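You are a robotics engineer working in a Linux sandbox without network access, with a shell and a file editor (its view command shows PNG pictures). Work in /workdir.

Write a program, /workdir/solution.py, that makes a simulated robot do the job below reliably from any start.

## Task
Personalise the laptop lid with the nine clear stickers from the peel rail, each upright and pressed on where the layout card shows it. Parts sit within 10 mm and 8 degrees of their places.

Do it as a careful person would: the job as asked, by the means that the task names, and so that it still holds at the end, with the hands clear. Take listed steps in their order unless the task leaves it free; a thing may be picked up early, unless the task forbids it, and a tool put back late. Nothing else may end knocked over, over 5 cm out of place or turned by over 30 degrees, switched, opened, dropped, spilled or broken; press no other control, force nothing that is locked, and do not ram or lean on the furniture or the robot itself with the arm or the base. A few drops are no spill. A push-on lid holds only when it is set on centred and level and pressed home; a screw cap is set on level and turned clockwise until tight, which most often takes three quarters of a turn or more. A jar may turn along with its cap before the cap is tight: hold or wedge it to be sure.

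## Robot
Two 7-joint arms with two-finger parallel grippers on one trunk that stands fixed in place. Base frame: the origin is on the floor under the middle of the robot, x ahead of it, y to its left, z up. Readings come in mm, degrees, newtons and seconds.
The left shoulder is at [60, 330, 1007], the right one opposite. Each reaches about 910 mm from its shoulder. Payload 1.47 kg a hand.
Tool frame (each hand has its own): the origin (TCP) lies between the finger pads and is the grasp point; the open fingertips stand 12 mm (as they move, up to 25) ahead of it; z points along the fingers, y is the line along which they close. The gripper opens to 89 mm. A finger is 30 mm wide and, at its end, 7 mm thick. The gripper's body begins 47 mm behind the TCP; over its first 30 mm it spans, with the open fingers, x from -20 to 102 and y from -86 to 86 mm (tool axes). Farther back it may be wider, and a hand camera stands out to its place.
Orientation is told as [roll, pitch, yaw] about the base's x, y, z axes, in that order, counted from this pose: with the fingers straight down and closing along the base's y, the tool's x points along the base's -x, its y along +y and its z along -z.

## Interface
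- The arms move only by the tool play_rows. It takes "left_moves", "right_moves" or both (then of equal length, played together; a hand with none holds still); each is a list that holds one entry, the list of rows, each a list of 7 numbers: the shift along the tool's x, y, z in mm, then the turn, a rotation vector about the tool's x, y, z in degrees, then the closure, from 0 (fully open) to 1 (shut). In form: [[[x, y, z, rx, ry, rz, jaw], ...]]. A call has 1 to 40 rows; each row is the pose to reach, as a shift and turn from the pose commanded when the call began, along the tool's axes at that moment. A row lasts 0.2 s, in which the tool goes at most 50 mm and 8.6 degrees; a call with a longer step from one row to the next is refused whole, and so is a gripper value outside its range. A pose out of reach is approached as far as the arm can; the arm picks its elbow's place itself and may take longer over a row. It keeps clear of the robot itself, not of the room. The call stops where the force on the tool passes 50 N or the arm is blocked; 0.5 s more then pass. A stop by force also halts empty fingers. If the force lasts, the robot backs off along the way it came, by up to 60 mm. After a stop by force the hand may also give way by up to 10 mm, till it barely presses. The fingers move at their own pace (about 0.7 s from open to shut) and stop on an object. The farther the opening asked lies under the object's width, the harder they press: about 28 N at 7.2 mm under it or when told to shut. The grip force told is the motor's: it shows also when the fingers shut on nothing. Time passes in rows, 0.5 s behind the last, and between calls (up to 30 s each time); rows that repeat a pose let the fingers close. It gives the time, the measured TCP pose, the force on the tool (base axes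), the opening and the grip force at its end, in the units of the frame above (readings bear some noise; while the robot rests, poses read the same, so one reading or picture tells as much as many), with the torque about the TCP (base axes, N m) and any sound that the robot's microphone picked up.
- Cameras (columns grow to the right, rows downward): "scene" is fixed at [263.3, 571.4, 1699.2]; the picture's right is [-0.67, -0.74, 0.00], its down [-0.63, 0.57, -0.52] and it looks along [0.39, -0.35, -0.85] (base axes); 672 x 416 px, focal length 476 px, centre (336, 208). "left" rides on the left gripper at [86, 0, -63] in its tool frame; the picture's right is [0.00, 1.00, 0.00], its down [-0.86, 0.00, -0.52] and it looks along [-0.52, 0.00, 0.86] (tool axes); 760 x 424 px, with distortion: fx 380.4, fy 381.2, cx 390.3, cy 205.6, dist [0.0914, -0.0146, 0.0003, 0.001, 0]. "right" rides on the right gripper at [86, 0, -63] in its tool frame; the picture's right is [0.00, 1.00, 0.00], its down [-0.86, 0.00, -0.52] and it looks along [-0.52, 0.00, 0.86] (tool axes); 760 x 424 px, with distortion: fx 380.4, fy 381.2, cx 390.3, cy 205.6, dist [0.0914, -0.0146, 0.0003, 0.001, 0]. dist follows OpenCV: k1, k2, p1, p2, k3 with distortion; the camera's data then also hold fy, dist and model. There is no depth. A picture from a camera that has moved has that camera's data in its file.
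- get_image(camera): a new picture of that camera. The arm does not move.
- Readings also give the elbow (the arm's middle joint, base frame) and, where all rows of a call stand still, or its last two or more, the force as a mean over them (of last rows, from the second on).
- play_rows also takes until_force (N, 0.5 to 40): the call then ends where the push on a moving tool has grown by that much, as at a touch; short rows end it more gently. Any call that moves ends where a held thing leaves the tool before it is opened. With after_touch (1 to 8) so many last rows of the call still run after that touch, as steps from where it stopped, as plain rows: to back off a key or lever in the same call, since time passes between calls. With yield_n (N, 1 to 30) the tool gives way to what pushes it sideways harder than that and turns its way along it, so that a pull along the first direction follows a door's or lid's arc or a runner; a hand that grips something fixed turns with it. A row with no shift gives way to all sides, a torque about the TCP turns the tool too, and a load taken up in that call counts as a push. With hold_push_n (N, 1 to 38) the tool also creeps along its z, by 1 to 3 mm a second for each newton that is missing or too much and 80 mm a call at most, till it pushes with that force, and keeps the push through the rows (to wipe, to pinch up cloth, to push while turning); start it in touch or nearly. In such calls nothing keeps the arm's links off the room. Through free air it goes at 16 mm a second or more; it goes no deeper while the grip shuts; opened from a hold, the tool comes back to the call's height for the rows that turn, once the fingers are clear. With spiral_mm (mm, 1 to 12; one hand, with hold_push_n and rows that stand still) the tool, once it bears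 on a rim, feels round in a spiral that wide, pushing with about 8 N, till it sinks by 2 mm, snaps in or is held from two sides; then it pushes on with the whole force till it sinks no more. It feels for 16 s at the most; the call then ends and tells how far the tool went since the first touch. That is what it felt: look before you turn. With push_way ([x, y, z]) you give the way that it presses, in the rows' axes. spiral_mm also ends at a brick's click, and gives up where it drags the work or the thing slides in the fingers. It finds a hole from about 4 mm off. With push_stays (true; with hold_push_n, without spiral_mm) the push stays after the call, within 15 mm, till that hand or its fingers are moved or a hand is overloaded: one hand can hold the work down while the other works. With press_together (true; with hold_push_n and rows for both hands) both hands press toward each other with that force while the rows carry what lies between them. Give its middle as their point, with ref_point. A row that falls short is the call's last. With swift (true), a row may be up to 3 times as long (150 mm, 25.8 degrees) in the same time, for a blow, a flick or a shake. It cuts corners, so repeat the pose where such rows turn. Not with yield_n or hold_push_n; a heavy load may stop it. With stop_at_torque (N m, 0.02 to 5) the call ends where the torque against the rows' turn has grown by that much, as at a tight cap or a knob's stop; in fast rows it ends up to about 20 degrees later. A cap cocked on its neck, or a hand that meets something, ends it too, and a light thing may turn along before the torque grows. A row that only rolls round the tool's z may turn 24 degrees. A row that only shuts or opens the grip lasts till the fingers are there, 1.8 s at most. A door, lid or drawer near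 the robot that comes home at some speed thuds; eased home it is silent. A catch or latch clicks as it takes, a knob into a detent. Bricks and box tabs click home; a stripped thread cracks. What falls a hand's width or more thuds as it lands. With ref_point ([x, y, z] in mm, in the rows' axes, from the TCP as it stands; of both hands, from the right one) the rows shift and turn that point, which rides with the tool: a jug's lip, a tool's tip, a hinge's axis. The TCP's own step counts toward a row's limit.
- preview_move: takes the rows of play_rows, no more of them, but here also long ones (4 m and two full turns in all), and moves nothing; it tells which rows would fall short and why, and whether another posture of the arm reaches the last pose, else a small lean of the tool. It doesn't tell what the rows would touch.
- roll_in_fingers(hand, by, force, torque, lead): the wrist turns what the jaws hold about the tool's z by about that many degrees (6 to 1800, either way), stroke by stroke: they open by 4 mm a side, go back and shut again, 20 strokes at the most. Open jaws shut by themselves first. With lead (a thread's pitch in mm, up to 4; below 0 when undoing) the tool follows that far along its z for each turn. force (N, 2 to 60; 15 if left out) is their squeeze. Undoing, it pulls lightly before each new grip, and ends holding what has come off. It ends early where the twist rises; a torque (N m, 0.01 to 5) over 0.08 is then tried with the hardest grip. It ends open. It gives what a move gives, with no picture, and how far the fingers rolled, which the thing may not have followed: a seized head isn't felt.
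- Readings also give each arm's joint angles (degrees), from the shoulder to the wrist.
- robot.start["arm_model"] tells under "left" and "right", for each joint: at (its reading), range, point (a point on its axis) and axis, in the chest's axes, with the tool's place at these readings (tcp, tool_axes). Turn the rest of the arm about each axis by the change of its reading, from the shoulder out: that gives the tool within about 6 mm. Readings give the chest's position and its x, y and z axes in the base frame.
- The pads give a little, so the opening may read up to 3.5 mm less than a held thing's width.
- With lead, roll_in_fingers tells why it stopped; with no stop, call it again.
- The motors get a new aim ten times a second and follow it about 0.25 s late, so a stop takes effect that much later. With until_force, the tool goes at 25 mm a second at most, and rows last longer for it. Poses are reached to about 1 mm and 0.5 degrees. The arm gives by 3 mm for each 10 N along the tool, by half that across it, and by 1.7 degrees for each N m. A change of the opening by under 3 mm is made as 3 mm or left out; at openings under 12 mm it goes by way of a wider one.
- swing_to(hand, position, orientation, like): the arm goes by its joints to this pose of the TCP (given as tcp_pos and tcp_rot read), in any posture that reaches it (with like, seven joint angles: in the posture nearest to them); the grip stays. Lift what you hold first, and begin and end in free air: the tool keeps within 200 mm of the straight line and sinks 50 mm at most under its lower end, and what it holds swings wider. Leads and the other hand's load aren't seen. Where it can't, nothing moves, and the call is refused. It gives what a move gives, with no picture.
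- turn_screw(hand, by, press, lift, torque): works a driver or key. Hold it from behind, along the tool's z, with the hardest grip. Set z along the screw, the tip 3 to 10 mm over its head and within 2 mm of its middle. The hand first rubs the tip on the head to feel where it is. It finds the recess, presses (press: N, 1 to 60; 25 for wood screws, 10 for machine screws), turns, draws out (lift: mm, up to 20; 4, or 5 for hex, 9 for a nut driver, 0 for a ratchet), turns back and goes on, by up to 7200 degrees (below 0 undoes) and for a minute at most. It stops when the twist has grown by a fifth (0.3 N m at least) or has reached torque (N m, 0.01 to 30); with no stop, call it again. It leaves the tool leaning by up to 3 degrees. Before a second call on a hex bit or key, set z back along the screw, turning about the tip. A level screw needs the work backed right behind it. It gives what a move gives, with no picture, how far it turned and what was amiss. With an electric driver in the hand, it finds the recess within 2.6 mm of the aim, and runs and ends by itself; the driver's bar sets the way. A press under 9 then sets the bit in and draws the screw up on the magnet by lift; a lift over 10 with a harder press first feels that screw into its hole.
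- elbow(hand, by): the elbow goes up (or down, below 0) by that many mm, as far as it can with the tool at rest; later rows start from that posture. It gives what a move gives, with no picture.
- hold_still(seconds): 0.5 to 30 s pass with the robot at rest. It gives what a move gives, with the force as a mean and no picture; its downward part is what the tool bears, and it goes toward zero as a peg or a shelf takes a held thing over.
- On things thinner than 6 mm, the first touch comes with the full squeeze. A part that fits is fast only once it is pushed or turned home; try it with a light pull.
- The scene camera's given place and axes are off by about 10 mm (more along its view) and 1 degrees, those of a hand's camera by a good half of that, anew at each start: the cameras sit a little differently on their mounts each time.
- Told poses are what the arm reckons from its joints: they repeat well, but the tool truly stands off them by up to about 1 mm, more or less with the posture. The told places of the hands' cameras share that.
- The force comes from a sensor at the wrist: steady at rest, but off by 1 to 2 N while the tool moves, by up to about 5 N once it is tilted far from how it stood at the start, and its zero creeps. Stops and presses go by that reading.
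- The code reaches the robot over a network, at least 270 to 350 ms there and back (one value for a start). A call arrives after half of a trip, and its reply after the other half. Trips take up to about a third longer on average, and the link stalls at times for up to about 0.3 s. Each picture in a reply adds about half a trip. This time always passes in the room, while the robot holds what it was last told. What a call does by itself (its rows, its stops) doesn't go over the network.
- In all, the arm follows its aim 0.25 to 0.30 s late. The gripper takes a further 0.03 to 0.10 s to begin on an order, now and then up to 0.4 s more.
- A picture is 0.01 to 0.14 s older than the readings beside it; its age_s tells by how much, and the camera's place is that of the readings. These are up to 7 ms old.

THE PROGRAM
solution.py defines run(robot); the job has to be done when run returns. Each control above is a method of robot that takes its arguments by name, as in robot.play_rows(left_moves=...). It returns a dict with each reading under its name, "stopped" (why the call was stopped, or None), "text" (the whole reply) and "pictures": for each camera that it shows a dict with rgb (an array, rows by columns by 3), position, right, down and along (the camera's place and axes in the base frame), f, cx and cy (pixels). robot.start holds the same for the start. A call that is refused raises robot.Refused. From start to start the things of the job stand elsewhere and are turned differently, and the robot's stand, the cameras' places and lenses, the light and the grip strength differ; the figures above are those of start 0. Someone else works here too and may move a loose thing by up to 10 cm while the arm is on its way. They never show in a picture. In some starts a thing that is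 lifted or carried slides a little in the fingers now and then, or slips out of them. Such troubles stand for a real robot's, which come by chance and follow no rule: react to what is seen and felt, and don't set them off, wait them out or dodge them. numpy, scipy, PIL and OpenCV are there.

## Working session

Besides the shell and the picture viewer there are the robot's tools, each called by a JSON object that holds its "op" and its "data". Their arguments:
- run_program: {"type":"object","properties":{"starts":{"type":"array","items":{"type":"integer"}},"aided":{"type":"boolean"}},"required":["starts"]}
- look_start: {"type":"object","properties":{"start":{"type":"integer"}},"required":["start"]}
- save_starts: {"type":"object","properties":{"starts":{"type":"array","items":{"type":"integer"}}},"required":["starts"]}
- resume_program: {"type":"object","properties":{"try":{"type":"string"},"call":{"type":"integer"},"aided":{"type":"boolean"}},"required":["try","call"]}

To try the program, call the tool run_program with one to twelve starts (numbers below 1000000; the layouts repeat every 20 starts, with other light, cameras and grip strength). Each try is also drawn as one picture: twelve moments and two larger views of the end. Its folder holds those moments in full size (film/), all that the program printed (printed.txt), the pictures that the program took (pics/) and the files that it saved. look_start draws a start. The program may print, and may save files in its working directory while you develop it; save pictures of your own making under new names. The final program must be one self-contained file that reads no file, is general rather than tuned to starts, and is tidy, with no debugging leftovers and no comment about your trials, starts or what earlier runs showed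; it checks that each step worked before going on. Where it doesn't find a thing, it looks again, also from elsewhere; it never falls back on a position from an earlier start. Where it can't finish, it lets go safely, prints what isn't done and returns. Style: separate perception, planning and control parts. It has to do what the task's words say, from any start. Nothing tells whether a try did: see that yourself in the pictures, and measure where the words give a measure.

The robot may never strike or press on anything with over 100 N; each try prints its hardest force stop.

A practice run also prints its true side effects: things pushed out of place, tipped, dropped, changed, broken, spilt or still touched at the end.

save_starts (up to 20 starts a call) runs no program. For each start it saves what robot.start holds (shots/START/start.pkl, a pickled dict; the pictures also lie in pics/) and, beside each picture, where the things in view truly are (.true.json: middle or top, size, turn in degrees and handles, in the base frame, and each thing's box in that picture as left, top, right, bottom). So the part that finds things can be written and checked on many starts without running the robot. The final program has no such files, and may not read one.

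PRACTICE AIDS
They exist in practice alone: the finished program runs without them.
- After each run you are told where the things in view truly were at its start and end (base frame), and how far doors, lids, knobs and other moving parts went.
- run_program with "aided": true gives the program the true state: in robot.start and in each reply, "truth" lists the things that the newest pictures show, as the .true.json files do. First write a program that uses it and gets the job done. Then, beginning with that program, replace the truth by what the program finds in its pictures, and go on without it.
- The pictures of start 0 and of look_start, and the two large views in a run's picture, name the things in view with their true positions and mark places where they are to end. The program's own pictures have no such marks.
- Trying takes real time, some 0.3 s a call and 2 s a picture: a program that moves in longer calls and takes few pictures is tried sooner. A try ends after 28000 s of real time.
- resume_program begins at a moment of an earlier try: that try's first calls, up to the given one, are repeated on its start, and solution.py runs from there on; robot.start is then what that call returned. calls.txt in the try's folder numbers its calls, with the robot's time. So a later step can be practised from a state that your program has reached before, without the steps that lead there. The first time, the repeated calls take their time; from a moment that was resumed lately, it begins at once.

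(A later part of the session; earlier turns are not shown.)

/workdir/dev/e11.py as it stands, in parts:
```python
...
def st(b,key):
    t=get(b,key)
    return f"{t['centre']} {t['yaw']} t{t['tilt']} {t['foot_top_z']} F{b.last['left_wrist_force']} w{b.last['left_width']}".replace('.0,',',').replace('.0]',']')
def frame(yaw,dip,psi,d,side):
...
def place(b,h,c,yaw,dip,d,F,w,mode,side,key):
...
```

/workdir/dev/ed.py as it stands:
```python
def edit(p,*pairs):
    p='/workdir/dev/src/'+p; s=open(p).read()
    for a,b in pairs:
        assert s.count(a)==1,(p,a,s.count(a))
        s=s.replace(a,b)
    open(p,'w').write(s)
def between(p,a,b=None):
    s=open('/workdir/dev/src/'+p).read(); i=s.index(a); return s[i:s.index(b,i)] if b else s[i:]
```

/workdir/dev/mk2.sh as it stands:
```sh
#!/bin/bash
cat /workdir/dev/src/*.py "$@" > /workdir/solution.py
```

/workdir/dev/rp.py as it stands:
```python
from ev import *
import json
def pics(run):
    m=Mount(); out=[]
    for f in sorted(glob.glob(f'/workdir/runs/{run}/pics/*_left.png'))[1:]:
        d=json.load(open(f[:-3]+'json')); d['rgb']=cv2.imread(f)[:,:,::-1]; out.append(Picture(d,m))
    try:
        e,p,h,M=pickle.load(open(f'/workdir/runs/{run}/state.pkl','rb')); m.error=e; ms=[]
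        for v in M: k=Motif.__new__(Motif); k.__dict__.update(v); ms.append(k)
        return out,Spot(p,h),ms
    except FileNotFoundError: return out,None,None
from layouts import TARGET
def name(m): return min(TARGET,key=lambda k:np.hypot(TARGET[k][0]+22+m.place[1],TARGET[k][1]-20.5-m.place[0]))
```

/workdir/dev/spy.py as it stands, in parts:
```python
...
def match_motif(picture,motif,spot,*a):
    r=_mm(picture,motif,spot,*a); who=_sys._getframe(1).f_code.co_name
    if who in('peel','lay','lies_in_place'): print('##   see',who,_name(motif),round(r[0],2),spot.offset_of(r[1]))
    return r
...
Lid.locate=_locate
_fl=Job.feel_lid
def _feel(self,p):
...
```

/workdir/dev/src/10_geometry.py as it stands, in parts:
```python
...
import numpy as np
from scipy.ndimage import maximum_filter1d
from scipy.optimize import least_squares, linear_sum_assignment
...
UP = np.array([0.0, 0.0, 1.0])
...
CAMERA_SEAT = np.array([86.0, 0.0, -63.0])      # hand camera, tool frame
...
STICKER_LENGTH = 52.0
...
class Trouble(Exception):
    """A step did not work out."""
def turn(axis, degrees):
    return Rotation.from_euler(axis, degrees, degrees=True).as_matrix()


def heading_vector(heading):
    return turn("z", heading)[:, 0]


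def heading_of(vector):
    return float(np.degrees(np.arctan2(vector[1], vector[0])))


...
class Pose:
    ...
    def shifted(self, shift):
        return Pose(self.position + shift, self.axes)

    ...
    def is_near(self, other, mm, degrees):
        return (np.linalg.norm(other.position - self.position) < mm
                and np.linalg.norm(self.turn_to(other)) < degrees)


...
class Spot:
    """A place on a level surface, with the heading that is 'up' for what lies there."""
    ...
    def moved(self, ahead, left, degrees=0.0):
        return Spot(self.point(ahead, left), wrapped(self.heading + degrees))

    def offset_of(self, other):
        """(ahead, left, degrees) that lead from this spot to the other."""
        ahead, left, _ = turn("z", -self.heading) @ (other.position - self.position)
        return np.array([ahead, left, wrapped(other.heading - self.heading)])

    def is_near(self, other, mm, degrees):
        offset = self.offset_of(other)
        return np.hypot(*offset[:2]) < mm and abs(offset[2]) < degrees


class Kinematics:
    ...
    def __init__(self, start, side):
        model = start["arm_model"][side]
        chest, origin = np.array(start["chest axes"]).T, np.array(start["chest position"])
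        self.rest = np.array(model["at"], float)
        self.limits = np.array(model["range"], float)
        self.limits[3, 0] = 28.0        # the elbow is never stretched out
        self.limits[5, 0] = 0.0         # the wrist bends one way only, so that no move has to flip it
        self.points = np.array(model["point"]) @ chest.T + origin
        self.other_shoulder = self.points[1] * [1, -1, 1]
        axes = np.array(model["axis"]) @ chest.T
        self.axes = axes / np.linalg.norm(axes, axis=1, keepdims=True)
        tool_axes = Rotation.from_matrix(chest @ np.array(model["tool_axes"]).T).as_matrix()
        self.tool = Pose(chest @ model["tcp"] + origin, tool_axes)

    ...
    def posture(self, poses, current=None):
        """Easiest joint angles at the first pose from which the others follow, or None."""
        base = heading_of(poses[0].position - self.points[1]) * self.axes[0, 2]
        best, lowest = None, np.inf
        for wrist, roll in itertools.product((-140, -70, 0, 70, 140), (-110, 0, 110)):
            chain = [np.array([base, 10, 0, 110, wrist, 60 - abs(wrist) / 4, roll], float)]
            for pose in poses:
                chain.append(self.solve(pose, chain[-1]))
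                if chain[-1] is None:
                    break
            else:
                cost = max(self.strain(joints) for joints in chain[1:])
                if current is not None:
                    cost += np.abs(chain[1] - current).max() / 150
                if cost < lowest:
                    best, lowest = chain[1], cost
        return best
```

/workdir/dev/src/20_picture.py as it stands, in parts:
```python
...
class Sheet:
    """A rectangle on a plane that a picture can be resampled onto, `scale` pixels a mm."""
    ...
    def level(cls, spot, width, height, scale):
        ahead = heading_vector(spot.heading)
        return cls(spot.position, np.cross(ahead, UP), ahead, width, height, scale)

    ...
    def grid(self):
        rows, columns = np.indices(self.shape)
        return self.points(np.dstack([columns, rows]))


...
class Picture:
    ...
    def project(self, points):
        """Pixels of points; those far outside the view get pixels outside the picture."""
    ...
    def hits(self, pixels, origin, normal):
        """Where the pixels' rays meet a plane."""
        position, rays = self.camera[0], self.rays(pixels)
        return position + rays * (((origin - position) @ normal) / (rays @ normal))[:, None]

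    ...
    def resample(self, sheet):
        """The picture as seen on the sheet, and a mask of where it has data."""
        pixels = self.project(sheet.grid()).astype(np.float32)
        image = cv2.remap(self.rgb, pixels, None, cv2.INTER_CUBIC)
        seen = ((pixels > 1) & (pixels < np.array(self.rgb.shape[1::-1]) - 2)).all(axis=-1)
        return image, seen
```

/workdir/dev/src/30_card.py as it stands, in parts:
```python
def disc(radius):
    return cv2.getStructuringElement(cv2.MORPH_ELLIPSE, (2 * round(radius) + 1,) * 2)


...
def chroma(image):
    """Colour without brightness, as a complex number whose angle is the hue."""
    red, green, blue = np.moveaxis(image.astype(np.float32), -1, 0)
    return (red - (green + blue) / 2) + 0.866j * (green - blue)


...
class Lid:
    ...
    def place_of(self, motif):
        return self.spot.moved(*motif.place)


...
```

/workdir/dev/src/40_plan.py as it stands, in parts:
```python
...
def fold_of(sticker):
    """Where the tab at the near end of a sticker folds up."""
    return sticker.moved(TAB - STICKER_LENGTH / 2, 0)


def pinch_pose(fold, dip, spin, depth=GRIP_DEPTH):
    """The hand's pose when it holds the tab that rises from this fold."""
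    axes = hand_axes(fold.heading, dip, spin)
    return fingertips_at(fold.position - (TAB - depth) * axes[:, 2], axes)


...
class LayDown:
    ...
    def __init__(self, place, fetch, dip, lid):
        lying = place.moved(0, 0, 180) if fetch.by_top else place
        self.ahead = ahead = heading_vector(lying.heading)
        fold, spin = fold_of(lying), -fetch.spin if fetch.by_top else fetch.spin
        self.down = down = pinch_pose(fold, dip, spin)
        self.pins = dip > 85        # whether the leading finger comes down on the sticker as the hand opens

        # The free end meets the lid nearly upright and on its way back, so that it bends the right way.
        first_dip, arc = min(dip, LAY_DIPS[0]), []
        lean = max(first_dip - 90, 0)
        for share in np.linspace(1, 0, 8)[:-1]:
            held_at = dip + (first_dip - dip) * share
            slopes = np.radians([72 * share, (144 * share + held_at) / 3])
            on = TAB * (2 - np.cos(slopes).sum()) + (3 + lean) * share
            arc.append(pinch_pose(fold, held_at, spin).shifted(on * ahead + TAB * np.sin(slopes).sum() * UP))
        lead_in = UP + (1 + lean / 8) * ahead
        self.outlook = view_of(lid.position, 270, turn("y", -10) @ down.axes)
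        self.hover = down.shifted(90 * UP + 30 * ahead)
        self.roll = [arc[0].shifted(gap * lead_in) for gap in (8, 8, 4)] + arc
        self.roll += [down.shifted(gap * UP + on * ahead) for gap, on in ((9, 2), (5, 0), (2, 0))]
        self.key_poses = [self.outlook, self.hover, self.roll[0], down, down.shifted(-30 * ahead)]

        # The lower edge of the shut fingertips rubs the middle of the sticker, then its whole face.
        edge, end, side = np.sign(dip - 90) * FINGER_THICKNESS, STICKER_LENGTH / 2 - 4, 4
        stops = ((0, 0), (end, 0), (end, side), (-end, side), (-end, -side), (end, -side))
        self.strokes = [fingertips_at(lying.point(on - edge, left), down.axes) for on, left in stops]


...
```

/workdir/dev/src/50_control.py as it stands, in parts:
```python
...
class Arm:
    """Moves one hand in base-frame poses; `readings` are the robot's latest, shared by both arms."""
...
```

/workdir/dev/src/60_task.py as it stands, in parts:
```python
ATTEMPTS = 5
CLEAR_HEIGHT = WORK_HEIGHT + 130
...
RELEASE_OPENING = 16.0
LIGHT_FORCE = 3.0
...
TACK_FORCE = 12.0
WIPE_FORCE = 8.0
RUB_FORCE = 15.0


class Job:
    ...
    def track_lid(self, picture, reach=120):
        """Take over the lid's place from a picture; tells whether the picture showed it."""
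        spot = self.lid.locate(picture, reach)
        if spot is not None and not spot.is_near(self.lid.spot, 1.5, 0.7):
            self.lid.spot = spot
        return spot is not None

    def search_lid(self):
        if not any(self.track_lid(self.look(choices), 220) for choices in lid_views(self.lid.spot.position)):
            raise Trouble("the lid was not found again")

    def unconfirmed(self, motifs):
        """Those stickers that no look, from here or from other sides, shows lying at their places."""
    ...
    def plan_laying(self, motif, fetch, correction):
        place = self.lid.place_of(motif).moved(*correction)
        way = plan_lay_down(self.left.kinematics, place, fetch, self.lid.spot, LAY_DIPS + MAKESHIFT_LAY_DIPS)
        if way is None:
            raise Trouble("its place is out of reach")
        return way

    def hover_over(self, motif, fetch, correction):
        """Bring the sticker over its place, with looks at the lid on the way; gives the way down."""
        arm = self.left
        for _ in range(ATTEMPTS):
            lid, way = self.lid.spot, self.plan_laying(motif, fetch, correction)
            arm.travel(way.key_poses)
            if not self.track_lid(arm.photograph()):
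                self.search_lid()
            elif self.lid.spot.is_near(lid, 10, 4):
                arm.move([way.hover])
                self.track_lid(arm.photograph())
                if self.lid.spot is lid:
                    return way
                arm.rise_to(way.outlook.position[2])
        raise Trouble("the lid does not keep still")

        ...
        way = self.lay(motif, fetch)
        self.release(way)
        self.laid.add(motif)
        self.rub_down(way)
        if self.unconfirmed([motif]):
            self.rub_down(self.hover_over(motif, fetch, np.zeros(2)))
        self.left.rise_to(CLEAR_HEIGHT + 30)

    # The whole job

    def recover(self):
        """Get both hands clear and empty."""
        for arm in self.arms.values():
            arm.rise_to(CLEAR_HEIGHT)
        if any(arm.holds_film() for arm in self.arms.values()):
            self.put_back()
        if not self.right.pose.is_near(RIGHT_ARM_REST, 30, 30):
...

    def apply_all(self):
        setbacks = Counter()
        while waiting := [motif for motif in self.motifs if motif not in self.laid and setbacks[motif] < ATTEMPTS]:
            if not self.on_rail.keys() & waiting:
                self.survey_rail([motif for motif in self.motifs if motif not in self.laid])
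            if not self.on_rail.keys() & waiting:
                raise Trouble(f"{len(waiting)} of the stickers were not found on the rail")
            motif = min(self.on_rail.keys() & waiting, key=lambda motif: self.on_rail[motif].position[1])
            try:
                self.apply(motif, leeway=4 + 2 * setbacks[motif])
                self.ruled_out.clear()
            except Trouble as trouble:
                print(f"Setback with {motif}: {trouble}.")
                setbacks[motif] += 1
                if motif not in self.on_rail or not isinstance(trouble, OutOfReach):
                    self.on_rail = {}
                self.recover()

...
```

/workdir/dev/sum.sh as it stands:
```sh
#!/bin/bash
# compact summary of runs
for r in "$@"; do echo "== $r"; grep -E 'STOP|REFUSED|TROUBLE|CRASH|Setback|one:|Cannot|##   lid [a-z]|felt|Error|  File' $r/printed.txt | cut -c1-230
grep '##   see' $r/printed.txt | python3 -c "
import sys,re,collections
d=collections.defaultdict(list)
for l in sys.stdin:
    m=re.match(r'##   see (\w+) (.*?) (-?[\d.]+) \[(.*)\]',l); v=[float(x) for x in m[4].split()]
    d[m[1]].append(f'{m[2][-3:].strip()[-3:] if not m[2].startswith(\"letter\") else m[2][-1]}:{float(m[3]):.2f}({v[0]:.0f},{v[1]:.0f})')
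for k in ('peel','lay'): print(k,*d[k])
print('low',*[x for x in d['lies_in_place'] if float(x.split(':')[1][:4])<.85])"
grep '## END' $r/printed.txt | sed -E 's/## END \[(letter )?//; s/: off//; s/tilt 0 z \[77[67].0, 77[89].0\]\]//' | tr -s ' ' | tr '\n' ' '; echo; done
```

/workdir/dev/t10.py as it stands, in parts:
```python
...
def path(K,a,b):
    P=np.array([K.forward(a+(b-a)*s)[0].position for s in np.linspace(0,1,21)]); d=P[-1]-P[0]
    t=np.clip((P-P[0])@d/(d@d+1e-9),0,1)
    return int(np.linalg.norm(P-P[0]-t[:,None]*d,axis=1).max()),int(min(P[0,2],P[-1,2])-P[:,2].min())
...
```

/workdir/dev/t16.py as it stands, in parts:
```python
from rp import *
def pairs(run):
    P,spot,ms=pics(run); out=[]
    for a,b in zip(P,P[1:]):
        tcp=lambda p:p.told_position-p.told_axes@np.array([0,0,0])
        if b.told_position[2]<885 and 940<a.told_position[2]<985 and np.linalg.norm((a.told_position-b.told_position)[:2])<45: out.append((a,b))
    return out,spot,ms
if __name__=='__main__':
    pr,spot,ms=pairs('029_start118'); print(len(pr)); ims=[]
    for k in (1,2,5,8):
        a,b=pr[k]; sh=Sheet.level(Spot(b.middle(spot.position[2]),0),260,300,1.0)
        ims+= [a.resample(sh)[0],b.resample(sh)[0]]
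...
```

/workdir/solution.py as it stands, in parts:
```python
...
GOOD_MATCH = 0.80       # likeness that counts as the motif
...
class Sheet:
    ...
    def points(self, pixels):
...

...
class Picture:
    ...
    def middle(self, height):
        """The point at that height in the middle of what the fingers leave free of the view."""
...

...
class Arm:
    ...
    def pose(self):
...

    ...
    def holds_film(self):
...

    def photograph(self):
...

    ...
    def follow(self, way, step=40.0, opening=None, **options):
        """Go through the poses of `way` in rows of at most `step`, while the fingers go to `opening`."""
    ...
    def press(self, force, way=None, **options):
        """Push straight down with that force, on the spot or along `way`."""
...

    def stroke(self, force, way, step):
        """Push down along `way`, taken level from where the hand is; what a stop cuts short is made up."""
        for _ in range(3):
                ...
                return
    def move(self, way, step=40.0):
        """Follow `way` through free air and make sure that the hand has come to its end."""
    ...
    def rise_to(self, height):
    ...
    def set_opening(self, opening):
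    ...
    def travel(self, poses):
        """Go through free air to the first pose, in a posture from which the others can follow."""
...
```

View /workdir/viz/a.png

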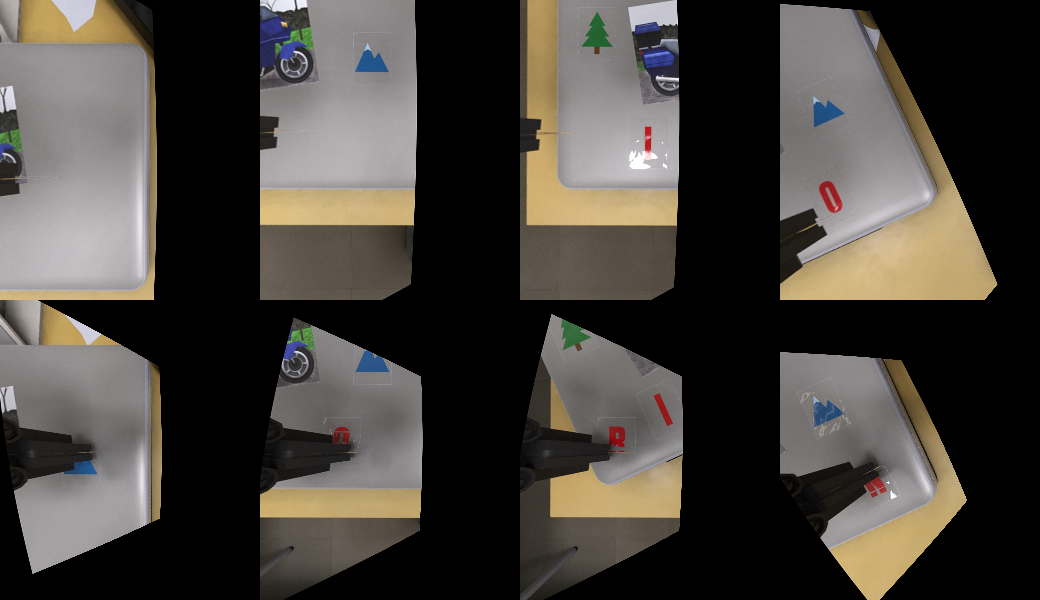

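```bash
cd /workdir/dev; cat >> src/30_card.py <<'EOF'


def lid_kept_still(before, after, place):
    """Whether two pictures show the same colour edges (of prints, of the lid's rim) around a sticker's place."""
    sheet = Sheet.level(place, 190, 190, 1.0)
    usable = np.linalg.norm(sheet.grid() - place.position, axis=2) > 0.6 * STICKER_LENGTH
    edges = []
    for picture in (before, after):
        image, seen = picture.resample(sheet)
        light = image.mean(axis=2)
        bright = seen & (light > 0.4 * np.median(light[seen]))       # leaves out the black fingers
        usable &= cv2.erode(bright.astype(np.uint8), disc(5)) > 0
        edges.append(np.array(np.gradient(gaussian_filter(chroma(image) / (light + 20), 2.0))))
    first, second = (edge[:, usable].ravel() for edge in edges)
    return np.vdot(first, second).real / (np.linalg.norm(first) * np.linalg.norm(second) + 1e-9)
EOF
sed -i 's/from scipy.ndimage import maximum_filter1d/from scipy.ndimage import gaussian_filter, maximum_filter1d/' src/10_geometry.py
cat > t17.py <<'EOF'
from t16 import *
import copy,os
rng=np.random.default_rng(0); bad=[]
for run in sorted(glob.glob('/workdir/runs/029*')+glob.glob('/workdir/runs/023*')+glob.glob('/workdir/runs/022_start9')):
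    pr,spot,ms=pairs(os.path.basename(run)); o=[]
    for a,b in pr:
        c=b.told_position+b.told_axes@np.array([0,0.17*0,1.])*0
        mid=b.hits([b.project(b.told_position+b.told_axes@(np.array([[0,1,0],[-.86,0,-.52],[-.52,0,.86]])@(np.array([0,0,28.])-CAMERA_SEAT)))],spot.position,UP)[0]
        m=min(ms,key=lambda m:np.linalg.norm(spot.moved(*m.place).position-mid)); place=spot.moved(*m.place)
        if np.linalg.norm(place.position-mid)>25: place=Spot(mid,spot.heading)
        o.append(lid_kept_still(a,b,place))
        for _ in range(4):
            a2=copy.copy(a); ang=rng.uniform(-25,25); d=rng.uniform(15,100)*heading_vector(rng.uniform(0,360)); R=turn('z',ang)
            a2.told_position=spot.position+R@(a.told_position-spot.position)+d; a2.told_axes=R@a.told_axes
            try: bad.append(lid_kept_still(a2,b,place))
            except Exception as e: print(e)
    print(os.path.basename(run),np.array(o))
print(np.percentile(bad,[50,90,95,99,100]))
EOF
python3 t17.py 2>&1 | grep -v Warn | cut -c1-150
```

```text
022_start9 [0.86 0.93 0.85 0.89 0.73 0.96 0.98 0.97 0.79]
023_start14 [0.64 0.81 0.96 0.88 0.75 0.55 0.73 0.8  0.65 0.88]
023_start16 [0.62 0.93 0.89 0.91 0.63 0.77 0.84 0.76 0.9 ]
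023_start3 [0.72 0.81 0.88 0.82 0.74 0.76 0.79 0.65 0.9 ]
023_start4 [0.62 0.97 0.89 0.74 0.6  0.86 0.92 0.77 0.9 ]
023_start6 [0.58 0.92 0.87 0.74 0.57 0.76 0.83 0.7  0.9 ]
023_start8 [0.61 0.97 0.81 0.66 0.53 0.76 0.84 0.57 0.86]
029_start102 [0.65 0.79 0.87 0.8  0.66 0.79 0.9  0.68 0.89]
029_start107 [0.65 0.92 0.86 0.75 0.74 0.77 0.82 0.67 0.89]
029_start110 [0.55 0.71 0.83 0.7  0.55 0.77 0.89 0.69 0.88]
029_start111 [0.64 0.97 0.87 0.7  0.63 0.78 0.86 0.56 0.89]
029_start112 [0.68 0.84 0.88 0.84 0.63 0.72 0.84 0.63 0.87]
029_start113 [0.42 0.72 0.78 0.78 0.71 0.82 0.84 0.66 0.85]
029_start116 [0.7  0.8  0.89 0.8  0.68 0.81 0.89 0.8  0.89]
029_start118 [0.62 0.95 0.86 0.73 0.56 0.02 0.74 0.94 0.73]
[0.   0.08 0.14 0.32 0.48]
```

```bash
cd /workdir/dev; python3 - <<'EOF'
from ed import edit
edit('30_card.py',("""    return np.vdot(first, second).real / (np.linalg.norm(first) * np.linalg.norm(second) + 1e-9)
""","""    return np.vdot(first, second).real > 0.35 * np.linalg.norm(first) * np.linalg.norm(second)
"""))
s=open('src/60_task.py').read()
a=s.index("    def hover_over("); b=s.index("    # The whole job")
s=s[:a]+'''    def hover_over(self, motif, fetch, correction=(0, 0, 0)):
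        """Bring the hand over a sticker's place, with looks at the lid; gives the way down and the last picture."""
        arm = self.left
        for _ in range(ATTEMPTS):
            lid, way = self.lid.spot, self.plan_laying(motif, fetch, correction)
            arm.travel(way.key_poses)
            if not self.track_lid(arm.photograph()):
                self.search_lid()
            elif self.lid.spot.is_near(lid, 10, 4):
                arm.move([way.hover])
                picture = arm.photograph()
                self.track_lid(picture)
                if self.lid.spot is lid:
                    return way, picture
                arm.rise_to(way.outlook.position[2])
        raise Trouble("the lid does not keep still")

    def touch_down(self, way):
        """Roll the sticker down and press its fold on the lid; tells whether the hand got there."""
        arm = self.left
        if not arm.holds_film():
            raise Trouble("it slipped out of the fingers")
        arm.move(way.roll[:2])
        arm.follow(way.roll[2:], until_force=TACK_FORCE)
        if arm.pose.is_near(way.down, 12, 3):
            arm.press(TACK_FORCE if way.pins else LIGHT_FORCE)
        return arm.pose.is_near(way.down, 9, 3)

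    def lay(self, motif, fetch):
        """Lay the sticker on its place; while the fingers still hold it, a look tells whether to lay it anew."""
        arm, correction = self.left, np.zeros(3)
        for attempts_left in (3, 2, 1, 0):
            way, before = self.hover_over(motif, fetch, correction)
            if self.touch_down(way):
                place, after = self.lid.place_of(motif), arm.photograph()
                if not attempts_left:
                    return way
                if lid_kept_still(before, after, place):
                    score, seen = match_motif(after, motif, place, 15, range(-16, 17, 2), fetch.free_rows)
                    if score < GOOD_MATCH or seen.is_near(place, *LAYING_TOLERANCE):
                        return way
                    correction -= place.offset_of(seen)
            arm.move([pose for pose in way.roll[::-1] if pose.position[2] > arm.pose.position[2]] + [way.hover])
        raise Trouble("it did not come down on the lid")

    def release(self, way):
        """Open under pressure and wipe the tab down; a slanted hand lets the tab slide off its lower finger."""
        arm = self.left
        if way.pins:
            arm.press(TACK_FORCE, [arm.pose.shifted(-2 * way.ahead)] * 5, opening=RELEASE_OPENING)
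            arm.stroke(WIPE_FORCE, [way.down.shifted(-26 * way.ahead)], step=3)
        else:
            arm.press(LIGHT_FORCE, [arm.pose] * 5, opening=RELEASE_OPENING)
            arm.follow([arm.pose.shifted(3 * UP - back * way.ahead) for back in (3, 30)], step=3)
        arm.follow([arm.pose.shifted(24 * UP - 5 * way.ahead)], step=8)
        arm.set_opening(0)
        if arm.holds_film():
            raise Trouble("it stuck to the fingers")

    def rub_down(self, way):
        """Rub the sticker flat; tells whether the fingertips met the lid for that."""
        arm, (middle, *strokes) = self.left, way.strokes
        arm.move([middle.shifted(18 * UP), middle.shifted(4 * UP)], step=15)
        arm.press(RUB_FORCE)
        on_lid = arm.pose.position[2] > middle.position[2] - 5
        if on_lid:
            arm.stroke(RUB_FORCE, strokes, step=5)
        arm.rise_to(middle.position[2] + 25)
        arm.move([way.hover], step=30)
        return on_lid

    def apply(self, motif, leeway):
        fetch = self.fetch(motif, leeway)
        way = self.lay(motif, fetch)
        self.release(way)
        self.laid.add(motif)
        lid = self.lid.spot
        if not self.rub_down(way) or self.unconfirmed([motif]) or not self.lid.spot.is_near(lid, 4, 2):
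            self.rub_down(self.hover_over(motif, fetch)[0])
        self.left.rise_to(CLEAR_HEIGHT + 30)

'''+s[b:]
s=s.replace("""            motif = min(self.on_rail.keys() & waiting, key=lambda motif: self.on_rail[motif].position[1])
""","""            motif = max(self.on_rail.keys() & waiting, key=self.stretch_for)
""").replace("""    def apply_all(self):
        setbacks""","""    def stretch_for(self, motif):
        return np.linalg.norm(self.lid.place_of(motif).position - self.left.kinematics.shoulder)

    def apply_all(self):
        \"\"\"Put the stickers on, from the far side of the lid to the near one.\"\"\"
        setbacks""").replace("RUB_FORCE = 15.0\n","RUB_FORCE = 15.0\nLAYING_TOLERANCE = (5.0, 5.0)\n")
open('src/60_task.py','w').write(s)
edit('10_geometry.py',("        self.other_shoulder = self.points[1] * [1, -1, 1]\n","        self.shoulder, self.other_shoulder = self.points[1], self.points[1] * [1, -1, 1]\n"),
("heading_of(poses[0].position - self.points[1])","heading_of(poses[0].position - self.shoulder)"))
edit('40_plan.py',("""        fold, spin = fold_of(lying), -fetch.spin if fetch.by_top else fetch.spin
        self.down = down = pinch_pose(fold, dip, spin)
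        self.pins = dip > 85        # whether the leading finger comes down on the sticker as the hand opens
""","""        self.pins = dip > 85        # whether the leading finger lands on the sticker, which else slips on a little
        fold, spin = fold_of(lying).moved(-1 if self.pins else -2.5, 0), -fetch.spin if fetch.by_top else fetch.spin
        self.down = down = pinch_pose(fold, dip, spin)
"""))
s=open('spy.py').read()
s=s.replace("_fl=Job.feel_lid","""_ks=lid_kept_still
def lid_kept_still(*a):
    r=_ks(*a)
    if not r: print('##   lid moved at touch-down')
    return r
_fl=Job.feel_lid""")
open('spy.py','w').write(s)
s=open('sum.sh').read()
s=s.replace("""({v[0]:.0f},{v[1]:.0f})')""","""({v[0]:.0f},{v[1]:.0f},{v[2]:.0f})')""").replace("grep -E 'STOP|REFUSED|","grep -E 'STOP|").replace("|felt|","|").replace("for k in ('peel','lay')","for k in ('lay',)").replace("""print('low',*[x for x in d['lies_in_place'] if float(x.split(':')[1][:4])<.85])\"""",'"').replace("cut -c1-230","grep -v ' None$' | cut -c1-170").replace("[77[67].0, 77[89].0","[77[678].0, 77[89].0")
open('sum.sh','w').write(s)
EOF
./mk2.sh spy.py; python3 -c "import ast;ast.parse(open('/workdir/solution.py').read())"; ./sum.sh ../runs/029_start118; awk 'length>120 {print FILENAME": "FNR": "length}' src/*.py
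```

```text
== ../runs/029_start118
##   STOP call 202 play_rows stopped in row 11 (left hand): the force on the tool passed its limit at 50 N (the readings are from after the stop); the commanded pose is n
##   lid hover_over 1084 [52.5 33.4 24.7]
Setback with the sticker for +131 mm across and +50 mm up from the lid's print: neither hand can reach it.
Setback with the sticker for +131 mm across and +50 mm up from the lid's print: neither hand can reach it.
Setback with the sticker for +131 mm across and +50 mm up from the lid's print: neither hand can reach it.
Setback with the sticker for +131 mm across and +50 mm up from the lid's print: neither hand can reach it.
Setback with the sticker for +131 mm across and +50 mm up from the lid's print: neither hand can reach it.
Not done: the sticker for +131 mm across and +50 mm up from the lid's print was not put on.
lay i:0.96(-0,-1,3) ain:0.85(-0,0,0) o:0.90(1,2,-9) e:0.90(0,2,-6) fir:0.82(3,-2,6) r:0.97(0,-11,-3) r:0.96(-0,-2,0) d:0.93(0,1,-6) n:0.93(-1,-0,6)
fir [ 1.6 -0.7 0. ]  sun [-364.8 -153.9 -34. ] tilt 0 z [810.0, 810.0]] mountain [-0.8 3.8 -1. ]  r [ 0.8 -1. 0. ]  i [ 1.5 0.2 -1. ]  d [ 2.2 1.5 -1. ]  e [ 1.1 2. -1. ]  o [1.2 2.5 0. ]  n [ 0.6 -0.4 0. ]  
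src/30_card.py: 189: 121
src/40_plan.py: 43: 126
src/50_control.py: 67: 121
```

```bash
cd /workdir/dev; echo 'LAYING_TOLERANCE=(5,99)' > tol.py; ./mk2.sh spy.py tol.py; sed -n 246,256p ../runs/029_start118/calls.txt | tr '\n' ';'
```

```text
246 534.2 s play_rows;247 535.4 s play_rows;248 537.2 s play_rows;249 539.4 s play_rows;250 545.4 s play_rows;251 547.1 s play_rows;252 548.3 s play_rows;253 548.6 s get_image;254 551.6 s swing_to;255 551.9 s get_image;256 567.4 s play_rows;
```

{"op": "resume_program", "data": {"try": "029_start118", "call": 254, "aided": true}}

```text
start 118: the program ran to its end; ended at 1138 s after 233 calls; force stops 1, the hardest at 50 N; side effects: none; picture: runs/032_start118/film.png
truly, at the start (base frame, mm): laptop middle [695.0, 285.0, 753.0], turned 90.0 degrees; clear letter n sticker middle [611.0, -10.0, 810.0], turned -99.0 degrees; clear sun sticker middle [604.0, -59.0, 810.0], turned -99.0 degrees; clear letter d sticker middle [596.0, -109.0, 810.0], turned -99.0 degrees; clear letter r sticker middle [588.0, -158.0, 810.0], turned -99.0 degrees; clear fir sticker middle [581.0, -208.0, 810.0], turned -99.0 degrees; clear letter e sticker middle [573.0, -257.0, 810.0], turned -99.0 degrees; clear letter o sticker middle [565.0, -307.0, 810.0], turned -99.0 degrees; clear mountain sticker middle [558.0, -356.0, 810.0], turned -99.0 degrees; clear letter i sticker middle [550.0, -405.0, 810.0], turned -99.0 degrees; laptop lid middle [696.0, 285.0, 772.0], turned to -0.0 degrees (shut 0.0, open 100.0); sticker peel rail middle [618.0, -213.0, 775.0], turned -99.0 degrees; motorbike sticker middle [716.0, 307.0, 778.0], turned -81.0 degrees
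truly, at the end (base frame, mm): laptop middle [756.0, 310.0, 753.0], turned 115.0 degrees; clear letter n sticker middle [739.0, 162.0, 778.0], turned -66.0 degrees; clear sun sticker middle [868.0, 233.0, 778.0], turned -66.0 degrees; clear letter d sticker middle [668.0, 317.0, 778.0], turned -65.0 degrees; clear letter r sticker middle [632.0, 391.0, 778.0], turned -65.0 degrees; clear fir sticker middle [729.0, 446.0, 778.0], turned -65.0 degrees; clear letter e sticker middle [685.0, 278.0, 778.0], turned -66.0 degrees; clear letter o sticker middle [720.0, 203.0, 778.0], turned -65.0 degrees; clear mountain sticker middle [809.0, 211.0, 778.0], turned -66.0 degrees; clear letter i sticker middle [650.0, 354.0, 778.0], turned -66.0 degrees; motorbike sticker middle [766.0, 339.0, 778.0], turned -56.0 degrees; laptop lid middle [757.0, 310.0, 772.0], turned to -0.0 degrees (shut 0.0, open 100.0); layout card middle [974.0, 429.0, 829.0], turned -69.0 degrees; printer tray extension middle [944.0, 144.0, 766.0], slid to 0.0 (shut 0.0, open 82.0); printer paper flap middle [940.0, 126.0, 763.0], turned to 90.0 degrees (shut 0.0, open 90.0)
truly, parts that move: laptop lid turns from 0 (shut) to 100 (open) degrees: -0 at the start, -0 to -0 on the way, -0 at the end; printer tray extension slides from 0 (shut) to 82 (open) mm: 0 at the start, 0 to 0 on the way, 0 at the end; printer paper flap turns from 0 (shut) to 90 (open) degrees: 90 at the start, 90 to 90 on the way, 90 at the end; printer power button slides from 0 (shut) to 2 (open) mm: -0 at the start, -0 to -0 on the way, -0 at the end; printer copy button slides from 0 (shut) to 2 (open) mm: -0 at the start, -0 to -0 on the way, -0 at the end; printer scan button slides from 0 (shut) to 2 (open) mm: -0 at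 the start, -0 to -0 on the way, -0 at the end; printer test button slides from 0 (shut) to 2 (open) mm: -0 at the start, -0 to -0 on the way, -0 at the end; printer stop button slides from 0 (shut) to 2 (open) mm: -0 at the start, -0 to -0 on the way, -0 at the end
```

{"op": "run_program", "data": {"starts": [218,203,209,204], "aided": true}}

```text
start 218: the program ran to its end; ended at 649 s after 302 calls; force stops 0; side effects: none; picture: runs/033_start218/film.png
truly, at the start (base frame, mm): laptop middle [695.0, 285.0, 753.0], turned 90.0 degrees; clear letter n sticker middle [611.0, -10.0, 810.0], turned -99.0 degrees; clear sun sticker middle [604.0, -59.0, 810.0], turned -99.0 degrees; clear letter d sticker middle [596.0, -109.0, 810.0], turned -99.0 degrees; clear letter r sticker middle [588.0, -158.0, 810.0], turned -99.0 degrees; clear fir sticker middle [581.0, -208.0, 810.0], turned -99.0 degrees; clear letter e sticker middle [573.0, -257.0, 810.0], turned -99.0 degrees; clear letter o sticker middle [565.0, -307.0, 810.0], turned -99.0 degrees; clear mountain sticker middle [558.0, -356.0, 810.0], turned -99.0 degrees; clear letter i sticker middle [550.0, -405.0, 810.0], turned -99.0 degrees; sticker peel rail middle [618.0, -213.0, 775.0], turned -99.0 degrees
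truly, at the end (base frame, mm): laptop middle [695.0, 285.0, 753.0], turned 90.0 degrees; clear letter n sticker middle [614.0, 158.0, 778.0], turned -90.0 degrees; clear sun sticker middle [767.0, 169.0, 778.0], turned -90.0 degrees; clear letter d sticker middle [615.0, 329.0, 778.0], turned -90.0 degrees; clear letter r sticker middle [615.0, 414.0, 778.0], turned -90.0 degrees; clear fir sticker middle [725.0, 422.0, 778.0], turned -90.0 degrees; clear letter e sticker middle [615.0, 285.0, 778.0], turned -90.0 degrees; clear letter o sticker middle [615.0, 202.0, 778.0], turned -90.0 degrees; clear mountain sticker middle [701.0, 170.0, 778.0], turned -90.0 degrees; clear letter i sticker middle [617.0, 370.0, 778.0], turned -90.0 degrees; laptop lid middle [696.0, 285.0, 772.0], turned to -0.0 degrees (shut 0.0, open 100.0); motorbike sticker middle [716.0, 307.0, 778.0], turned -81.0 degrees; printer tray extension middle [944.0, 144.0, 766.0], slid to 0.0 (shut 0.0, open 82.0); printer paper flap middle [940.0, 126.0, 763.0], turned to 90.0 degrees (shut 0.0, open 90.0); backing paper scrap middle [911.0, 207.0, 740.0], its own corners [[863.0, 199.0, 740.0], [883.0, 177.0, 740.0], [916.0, 171.0, 740.0], [927.0, 249.0, 740.0]], 100% lying open; layout card middle [914.0, 394.0, 829.0], turned -93.0 degrees
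truly, parts that move: laptop lid turns from 0 (shut) to 100 (open) degrees: -0 at the start, -0 to -0 on the way, -0 at the end; printer tray extension slides from 0 (shut) to 82 (open) mm: 0 at the start, 0 to 0 on the way, 0 at the end; printer paper flap turns from 0 (shut) to 90 (open) degrees: 90 at the start, 90 to 90 on the way, 90 at the end; printer power button slides from 0 (shut) to 2 (open) mm: -0 at the start, -0 to -0 on the way, -0 at the end; printer copy button slides from 0 (shut) to 2 (open) mm: -0 at the start, -0 to -0 on the way, -0 at the end; printer scan button slides from 0 (shut) to 2 (open) mm: -0 at the start, -0 to -0 on the way, -0 at the end; printer test button slides from 0 (shut) to 2 (open) mm: -0 at the start, -0 to -0 on the way, -0 at the end

start 203: the program ran to its end; ended at 653 s after 307 calls; force stops 0; side effects: none; picture: runs/033_start203/film.png
truly, at the start (base frame, mm): laptop middle [695.0, 335.0, 753.0], turned 90.0 degrees; clear letter n sticker middle [637.0, 38.0, 810.0], turned -100.0 degrees; clear sun sticker middle [628.0, -11.0, 810.0], turned -100.0 degrees; clear letter d sticker middle [619.0, -61.0, 810.0], turned -100.0 degrees; clear letter r sticker middle [610.0, -110.0, 810.0], turned -100.0 degrees; clear fir sticker middle [601.0, -159.0, 810.0], turned -100.0 degrees; clear letter e sticker middle [592.0, -208.0, 810.0], turned -100.0 degrees; clear letter o sticker middle [584.0, -257.0, 810.0], turned -100.0 degrees; clear mountain sticker middle [575.0, -307.0, 810.0], turned -100.0 degrees; clear letter i sticker middle [566.0, -356.0, 810.0], turned -100.0 degrees; laptop lid middle [696.0, 335.0, 772.0], turned to -0.0 degrees (shut 0.0, open 100.0);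 motorbike sticker middle [716.0, 357.0, 778.0], turned -81.0 degrees; sticker peel rail middle [638.0, -166.0, 775.0], turned -100.0 degrees
truly, at the end (base frame, mm): laptop middle [695.0, 335.0, 753.0], turned 90.0 degrees; clear letter n sticker middle [617.0, 208.0, 778.0], turned -91.0 degrees; clear sun sticker middle [769.0, 218.0, 778.0], turned -90.0 degrees; clear letter d sticker middle [617.0, 378.0, 778.0], turned -90.0 degrees; clear letter r sticker middle [617.0, 462.0, 778.0], turned -90.0 degrees; clear fir sticker middle [728.0, 472.0, 778.0], turned -90.0 degrees; clear letter e sticker middle [616.0, 335.0, 778.0], turned -90.0 degrees; clear letter o sticker middle [616.0, 252.0, 778.0], turned -90.0 degrees; clear mountain sticker middle [702.0, 220.0, 778.0], turned -90.0 degrees; clear letter i sticker middle [616.0, 419.0, 778.0], turned -90.0 degrees; motorbike sticker middle [716.0, 357.0, 778.0], turned -81.0 degrees; laptop lid middle [696.0, 335.0, 772.0], turned to -0.0 degrees (shut 0.0, open 100.0)
truly, parts that move: laptop lid turns from 0 (shut) to 100 (open) degrees: -0 at the start, -0 to -0 on the way, -0 at the end; printer tray extension slides from 0 (shut) to 82 (open) mm: 0 at the start, 0 to 0 on the way, 0 at the end; printer paper flap turns from 0 (shut) to 90 (open) degrees: 90 at the start, 90 to 90 on the way, 90 at the end; printer power button slides from 0 (shut) to 2 (open) mm: -0 at the start, -0 to -0 on the way, -0 at the end; printer copy button slides from 0 (shut) to 2 (open) mm: -0 at the start, -0 to -0 on the way, -0 at the end; printer scan button slides from 0 (shut) to 2 (open) mm: -0 at the start, -0 to -0 on the way, -0 at the end; printer test button slides from 0 (shut) to 2 (open) mm: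 -0 at the start, -0 to -0 on the way, -0 at the end

start 209: the program ran to its end; ended at 637 s after 300 calls; force stops 0; side effects: none; picture: runs/033_start209/film.png
truly, at the start (base frame, mm): laptop middle [596.0, 273.0, 753.0], turned -89.0 degrees; clear letter n sticker middle [578.0, -8.0, 810.0], turned -100.0 degrees; clear sun sticker middle [569.0, -57.0, 810.0], turned -100.0 degrees; clear letter d sticker middle [561.0, -107.0, 810.0], turned -100.0 degrees; clear letter r sticker middle [552.0, -156.0, 810.0], turned -100.0 degrees; clear fir sticker middle [544.0, -205.0, 810.0], turned -100.0 degrees; clear letter e sticker middle [535.0, -254.0, 810.0], turned -100.0 degrees; clear letter o sticker middle [527.0, -304.0, 810.0], turned -100.0 degrees; clear mountain sticker middle [518.0, -353.0, 810.0], turned -100.0 degrees; clear letter i sticker middle [510.0, -402.0, 810.0], turned -100.0 degrees; sticker peel rail middle [581.0, -212.0, 775.0], turned -100.0 degrees; motorbike sticker middle [576.0, 250.0, 778.0], turned 100.0 degrees; laptop lid middle [595.0, 273.0, 772.0], turned to -0.0 degrees (shut 0.0, open 100.0); backing of the explore sticker middle [762.0, -372.0, 740.0], turned -97.0 degrees; clear explore sticker middle [761.0, -381.0, 740.0], turned -97.0 degrees; clear hello sticker middle [774.0, -219.0, 740.0], turned -77.0 degrees
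truly, at the end (base frame, mm): laptop middle [596.0, 273.0, 753.0], turned -89.0 degrees; clear letter n sticker middle [675.0, 403.0, 778.0], turned 91.0 degrees; clear sun sticker middle [525.0, 388.0, 778.0], turned 92.0 degrees; clear letter d sticker middle [679.0, 232.0, 778.0], turned 91.0 degrees; clear letter r sticker middle [680.0, 149.0, 778.0], turned 91.0 degrees; clear fir sticker middle [570.0, 136.0, 778.0], turned 91.0 degrees; clear letter e sticker middle [678.0, 274.0, 778.0], turned 91.0 degrees; clear letter o sticker middle [675.0, 358.0, 778.0], turned 91.0 degrees; clear mountain sticker middle [589.0, 388.0, 778.0], turned 91.0 degrees; clear letter i sticker middle [678.0, 189.0, 778.0], turned 92.0 degrees; motorbike sticker middle [576.0, 250.0, 778.0], turned 100.0 degrees; laptop lid middle [595.0, 273.0, 772.0], turned to -0.0 degrees (shut 0.0, open 100.0)
truly, parts that move: laptop lid turns from 0 (shut) to 100 (open) degrees: -0 at the start, -0 to -0 on the way, -0 at the end; printer power button slides from 0 (shut) to 2 (open) mm: -0 at the start, -0 to -0 on the way, -0 at the end; printer tray extension slides from 0 (shut) to 82 (open) mm: 0 at the start, 0 to 0 on the way, 0 at the end; printer paper flap turns from 0 (shut) to 90 (open) degrees: 90 at the start, 90 to 90 on the way, 90 at the end; printer copy button slides from 0 (shut) to 2 (open) mm: -0 at the start, -0 to -0 on the way, -0 at the end; printer scan button slides from 0 (shut) to 2 (open) mm: -0 at the start, -0 to -0 on the way, -0 at the end; printer test button slides from 0 (shut) to 2 (open) mm: -0 at the start, -0 to -0 on the way, -0 at the end; printer stop button slides from 0 (shut) to 2 (open) mm: -0 at the start, -0 to -0 on the way, -0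 at the end

start 204: the program ran to its end; ended at 674 s after 310 calls; force stops 0; side effects: none; picture: runs/033_start204/film.png
truly, at the start (base frame, mm): laptop middle [645.0, 185.0, 753.0], turned 90.0 degrees; clear letter n sticker middle [563.0, -40.0, 810.0], turned -98.0 degrees; clear sun sticker middle [557.0, -90.0, 810.0], turned -98.0 degrees; clear letter d sticker middle [550.0, -140.0, 810.0], turned -98.0 degrees; clear letter r sticker middle [543.0, -189.0, 810.0], turned -98.0 degrees; clear fir sticker middle [537.0, -239.0, 810.0], turned -98.0 degrees; clear letter e sticker middle [530.0, -288.0, 810.0], turned -98.0 degrees; clear letter o sticker middle [524.0, -338.0, 810.0], turned -98.0 degrees; clear mountain sticker middle [517.0, -387.0, 810.0], turned -98.0 degrees; clear letter i sticker middle [510.0, -437.0, 810.0], turned -98.0 degrees; sticker peel rail middle [574.0, -244.0, 775.0], turned -98.0 degrees; laptop lid middle [646.0, 185.0, 772.0], turned to -0.0 degrees (shut 0.0, open 100.0); motorbike sticker middle [666.0, 207.0, 778.0], turned -81.0 degrees; printer power button middle [826.0, -114.0, 913.0], slid to -0.0 (shut 0.0, open 2.0)
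truly, at the end (base frame, mm): laptop middle [645.0, 185.0, 753.0], turned 90.0 degrees; clear letter n sticker middle [566.0, 58.0, 778.0], turned -90.0 degrees; clear sun sticker middle [717.0, 70.0, 778.0], turned -90.0 degrees; clear letter d sticker middle [566.0, 228.0, 778.0], turned -90.0 degrees; clear letter r sticker middle [565.0, 312.0, 778.0], turned -90.0 degrees; clear fir sticker middle [676.0, 321.0, 778.0], turned -90.0 degrees; clear letter e sticker middle [566.0, 185.0, 778.0], turned -90.0 degrees; clear letter o sticker middle [567.0, 102.0, 778.0], turned -90.0 degrees; clear mountain sticker middle [654.0, 68.0, 778.0], turned -90.0 degrees; clear letter i sticker middle [568.0, 270.0, 778.0], turned -90.0 degrees; laptop lid middle [646.0, 185.0, 772.0], turned to -0.0 degrees (shut 0.0, open 100.0); motorbike sticker middle [666.0, 207.0, 778.0], turned -81.0 degrees; printer tray extension middle [894.0, 44.0, 766.0], slid to 0.0 (shut 0.0, open 82.0); printer paper flap middle [890.0, 26.0, 763.0], turned to 90.0 degrees (shut 0.0, open 90.0); backing paper scrap middle [861.0, 107.0, 740.0], its own corners [[813.0, 99.0, 740.0], [833.0, 77.0, 740.0], [866.0, 71.0, 740.0], [877.0, 149.0, 740.0]], 100% lying open; sticker peel rail middle [574.0, -244.0, 775.0], turned -98.0 degrees
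truly, parts that move: laptop lid turns from 0 (shut) to 100 (open) degrees: -0 at the start, -0 to -0 on the way, -0 at the end; printer power button slides from 0 (shut) to 2 (open) mm: -0 at the start, -0 to -0 on the way, -0 at the end; printer tray extension slides from 0 (shut) to 82 (open) mm: 0 at the start, 0 to 0 on the way, 0 at the end; printer paper flap turns from 0 (shut) to 90 (open) degrees: 90 at the start, 90 to 90 on the way, 90 at the end; printer copy button slides from 0 (shut) to 2 (open) mm: -0 at the start, -0 to -0 on the way, -0 at the end; printer scan button slides from 0 (shut) to 2 (open) mm: -0 at the start, -0 to -0 on the way, -0 at the end; printer test button slides from 0 (shut) to 2 (open) mm: -0 at the start, -0 to -0 on the way, -0 at the end
```

```bash
cd /workdir/dev; ./sum.sh ../runs/032_* ../runs/033_* | cut -c1-300; grep -h -E '^## (lay|release|rub_down|read_card|survey)|Fetch' ../runs/032_*/printed.txt | cut -c1-130
```

```text
== ../runs/032_start118
##   TROUBLE in read_card a pose is out of the left arm's reach
##   TROUBLE in read_card only 8 stickers were read off the card
##   TROUBLE in read_card only 8 stickers were read off the card
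##   lid moved at touch-down
##   lid moved at touch-down
##   lid moved at touch-down
Cannot go on: 7 of the stickers were not found on the rail.
Not done: the sticker for +106 mm across and -88 mm up from the lid's print was not put on; the sticker for +24 mm across and -89 mm up from the lid's print was not put o
lay n:0.88(1,-3,-8)
fir [ 1.6 -0.7 0. ]  sun [-1.2 -1.2 -1. ]  mountain [-0.8 3.8 -1. ]  r [ 0.8 -1. 0. ]  i [ 1.5 0.2 -1. ]  d [2.2 1.5 0. ]  e [ 1.1 2. -1. ]  o [1.2 2.5 0. ]  n [ 1. 0.6 -1. ]  
== ../runs/033_start203
Done: all 9 stickers are pressed on where the card shows them.
lay sun:0.91(2,-2,0) fir:0.86(2,-1,0) ain:0.87(0,-0,2) r:0.88(1,0,0) n:0.87(1,-1,4) i:0.92(0,-0,-2) o:0.88(1,-0,4) d:0.88(1,-1,4) e:0.85(0,0,-2)
fir [1.6 1.6 0. ]  sun [ 3.8 -1.1 0. ]  mountain [0. 0.9 0. ]  r [1. 0.2 0. ]  i [ 0. -0.5 0. ]  d [1. 1. 0.]  e [0. 1. 0.]  o [0. 1.3 0. ]  n [ 1. 0.5 -1. ]  
== ../runs/033_start204
Done: all 9 stickers are pressed on where the card shows them.
lay sun:0.82(1,-2,-2) ain:0.86(2,-4,-2) fir:0.76(1,-2,8) n:0.90(-0,-0,0) o:0.90(0,-0,-2) e:0.87(-1,1,-4) d:0.88(-0,-0,2) i:0.96(1,0,0) r:0.86(-0,-1,4)
fir [-0.4 0.6 0. ]  sun [1.8 0.9 0. ]  mountain [ 2. -1.1 0. ]  r [-1. 0.2 0. ]  i [2. 0.5 0. ]  d [0. 1. 0.]  e [0. 1. 0.]  o [1. 1.3 0. ]  n [0. 0.5 0. ]  
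== ../runs/033_start209
Done: all 9 stickers are pressed on where the card shows them.
lay r:0.96(-2,-2,0) i:0.93(-2,0,0) d:0.92(-3,-1,0) e:0.96(-2,0,-2) n:0.93(-3,-2,2) o:0.92(-1,-1,2) fir:0.95(-2,-0,0) ain:0.74(0,-0,-10) sun:0.94(-2,-2,0)
fir [-3. 1.1 0. ]  sun [-1.2 -0.3 1. ]  mountain [-2. 0.8 0. ]  r [-2.8 -1.4 0. ]  i [-1.5 0.9 1. ]  d [-3.3 0.4 0. ]  e [-3. 1.4 0. ]  o [-1.5 0.7 0. ]  n [-2.3 -1.1 0. ]  
== ../runs/033_start218
Done: all 9 stickers are pressed on where the card shows them.
lay sun:0.85(2,-2,-4) fir:0.82(0,-0,0) ain:0.87(2,1,-6) n:0.87(-0,-1,2) o:0.91(0,0,-4) r:0.87(0,1,4) e:0.86(-0,2,-8) i:0.96(0,-0,-2) d:0.88(-0,-0,2)
fir [-1.4 1.6 0. ]  sun [ 1.8 -0.1 0. ]  mountain [-1. 0.9 0. ]  r [-1. 2.2 0. ]  i [1. 0.5 0. ]  d [-1. 2. 0.]  e [-1. 1. 0.]  o [-1. 1.3 0. ]  n [-2. 0.5 0. ]  
## read_card call 7 t 572.8 w 0.0 38.1 
## read_card call 33 t 630.6 w 0.0 38.1 
## read_card call 62 t 703.2 w 0.0 38.1 
## read_card call 91 t 766.7 w 0.0 38.1 
## survey_rail call 116 t 857.2 w 88.5 38.1 
##   Fetch(side='left', dip=30, spin=90)
## lay call 162 t 957.7 w 0.3 38.1 [sun: off [ 1.9 -1.6 -1. ] tilt 0 z [777.0, 792.0]]
## release call 166 t 966.0 w 0.0 38.1 [sun: off [-1.2 -1.2 -1. ] tilt 0 z [778.0, 778.0]]
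## rub_down call 174 t 984.5 w 0.0 38.1 [sun: off [-1.2 -1.2 -1. ] tilt 0 z [778.0, 778.0]]
##   Fetch(side='right', dip=30, spin=90)
## lay call 204 t 1048.2 w 0.3 38.1 [letter n: off [-7.5  1.2 -1. ] tilt 0 z [777.0, 795.0]]
## release call 208 t 1055.9 w 0.0 38.1 [letter n: off [ 1.   0.6 -1. ] tilt 0 z [778.0, 778.0]]
## rub_down call 214 t 1074.9 w 0.0 38.1 [letter n: off [ 1.   0.6 -1. ] tilt 0 z [778.0, 778.0]]
## survey_rail call 229 t 1130.3 w 88.9 38.1 [letter n: off [ 1.   0.6 -1. ] tilt 0 z [778.0, 778.0]]
```

```bash
cd /workdir/dev; cat > e19.py <<'EOF'

def run(robot):
    rd=dict(robot.start); L=Arm(robot,'left',rd); L.opening=0; T={}
    def st(tag):
        rd.update(robot.get_image(camera='scene')); T.update({t['name']:t for t in rd['truth']})
        print('##',tag,rd['clock'],[(k,T[k]['centre'],T[k]['yaw']) for k in ('laptop','layout card','clear letter r sticker') if k in T],L.pose.position,rd['left_wrist_force'])
    st('start')
    for k in range(4):
        rd.update(robot.hold_still(seconds=3)); st('wait')
    print('\n'*3000)
EOF
./mk2.sh e19.py; sed -n 197,204p ../runs/029_start118/calls.txt | tr '\n' ';'
```

```text
197 444.6 s swing_to;198 444.9 s get_image;199 447.2 s play_rows;200 447.6 s get_image;201 449.4 s play_rows;202 453.2 s play_rows;203 453.5 s get_image;204 457.7 s play_rows;
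```

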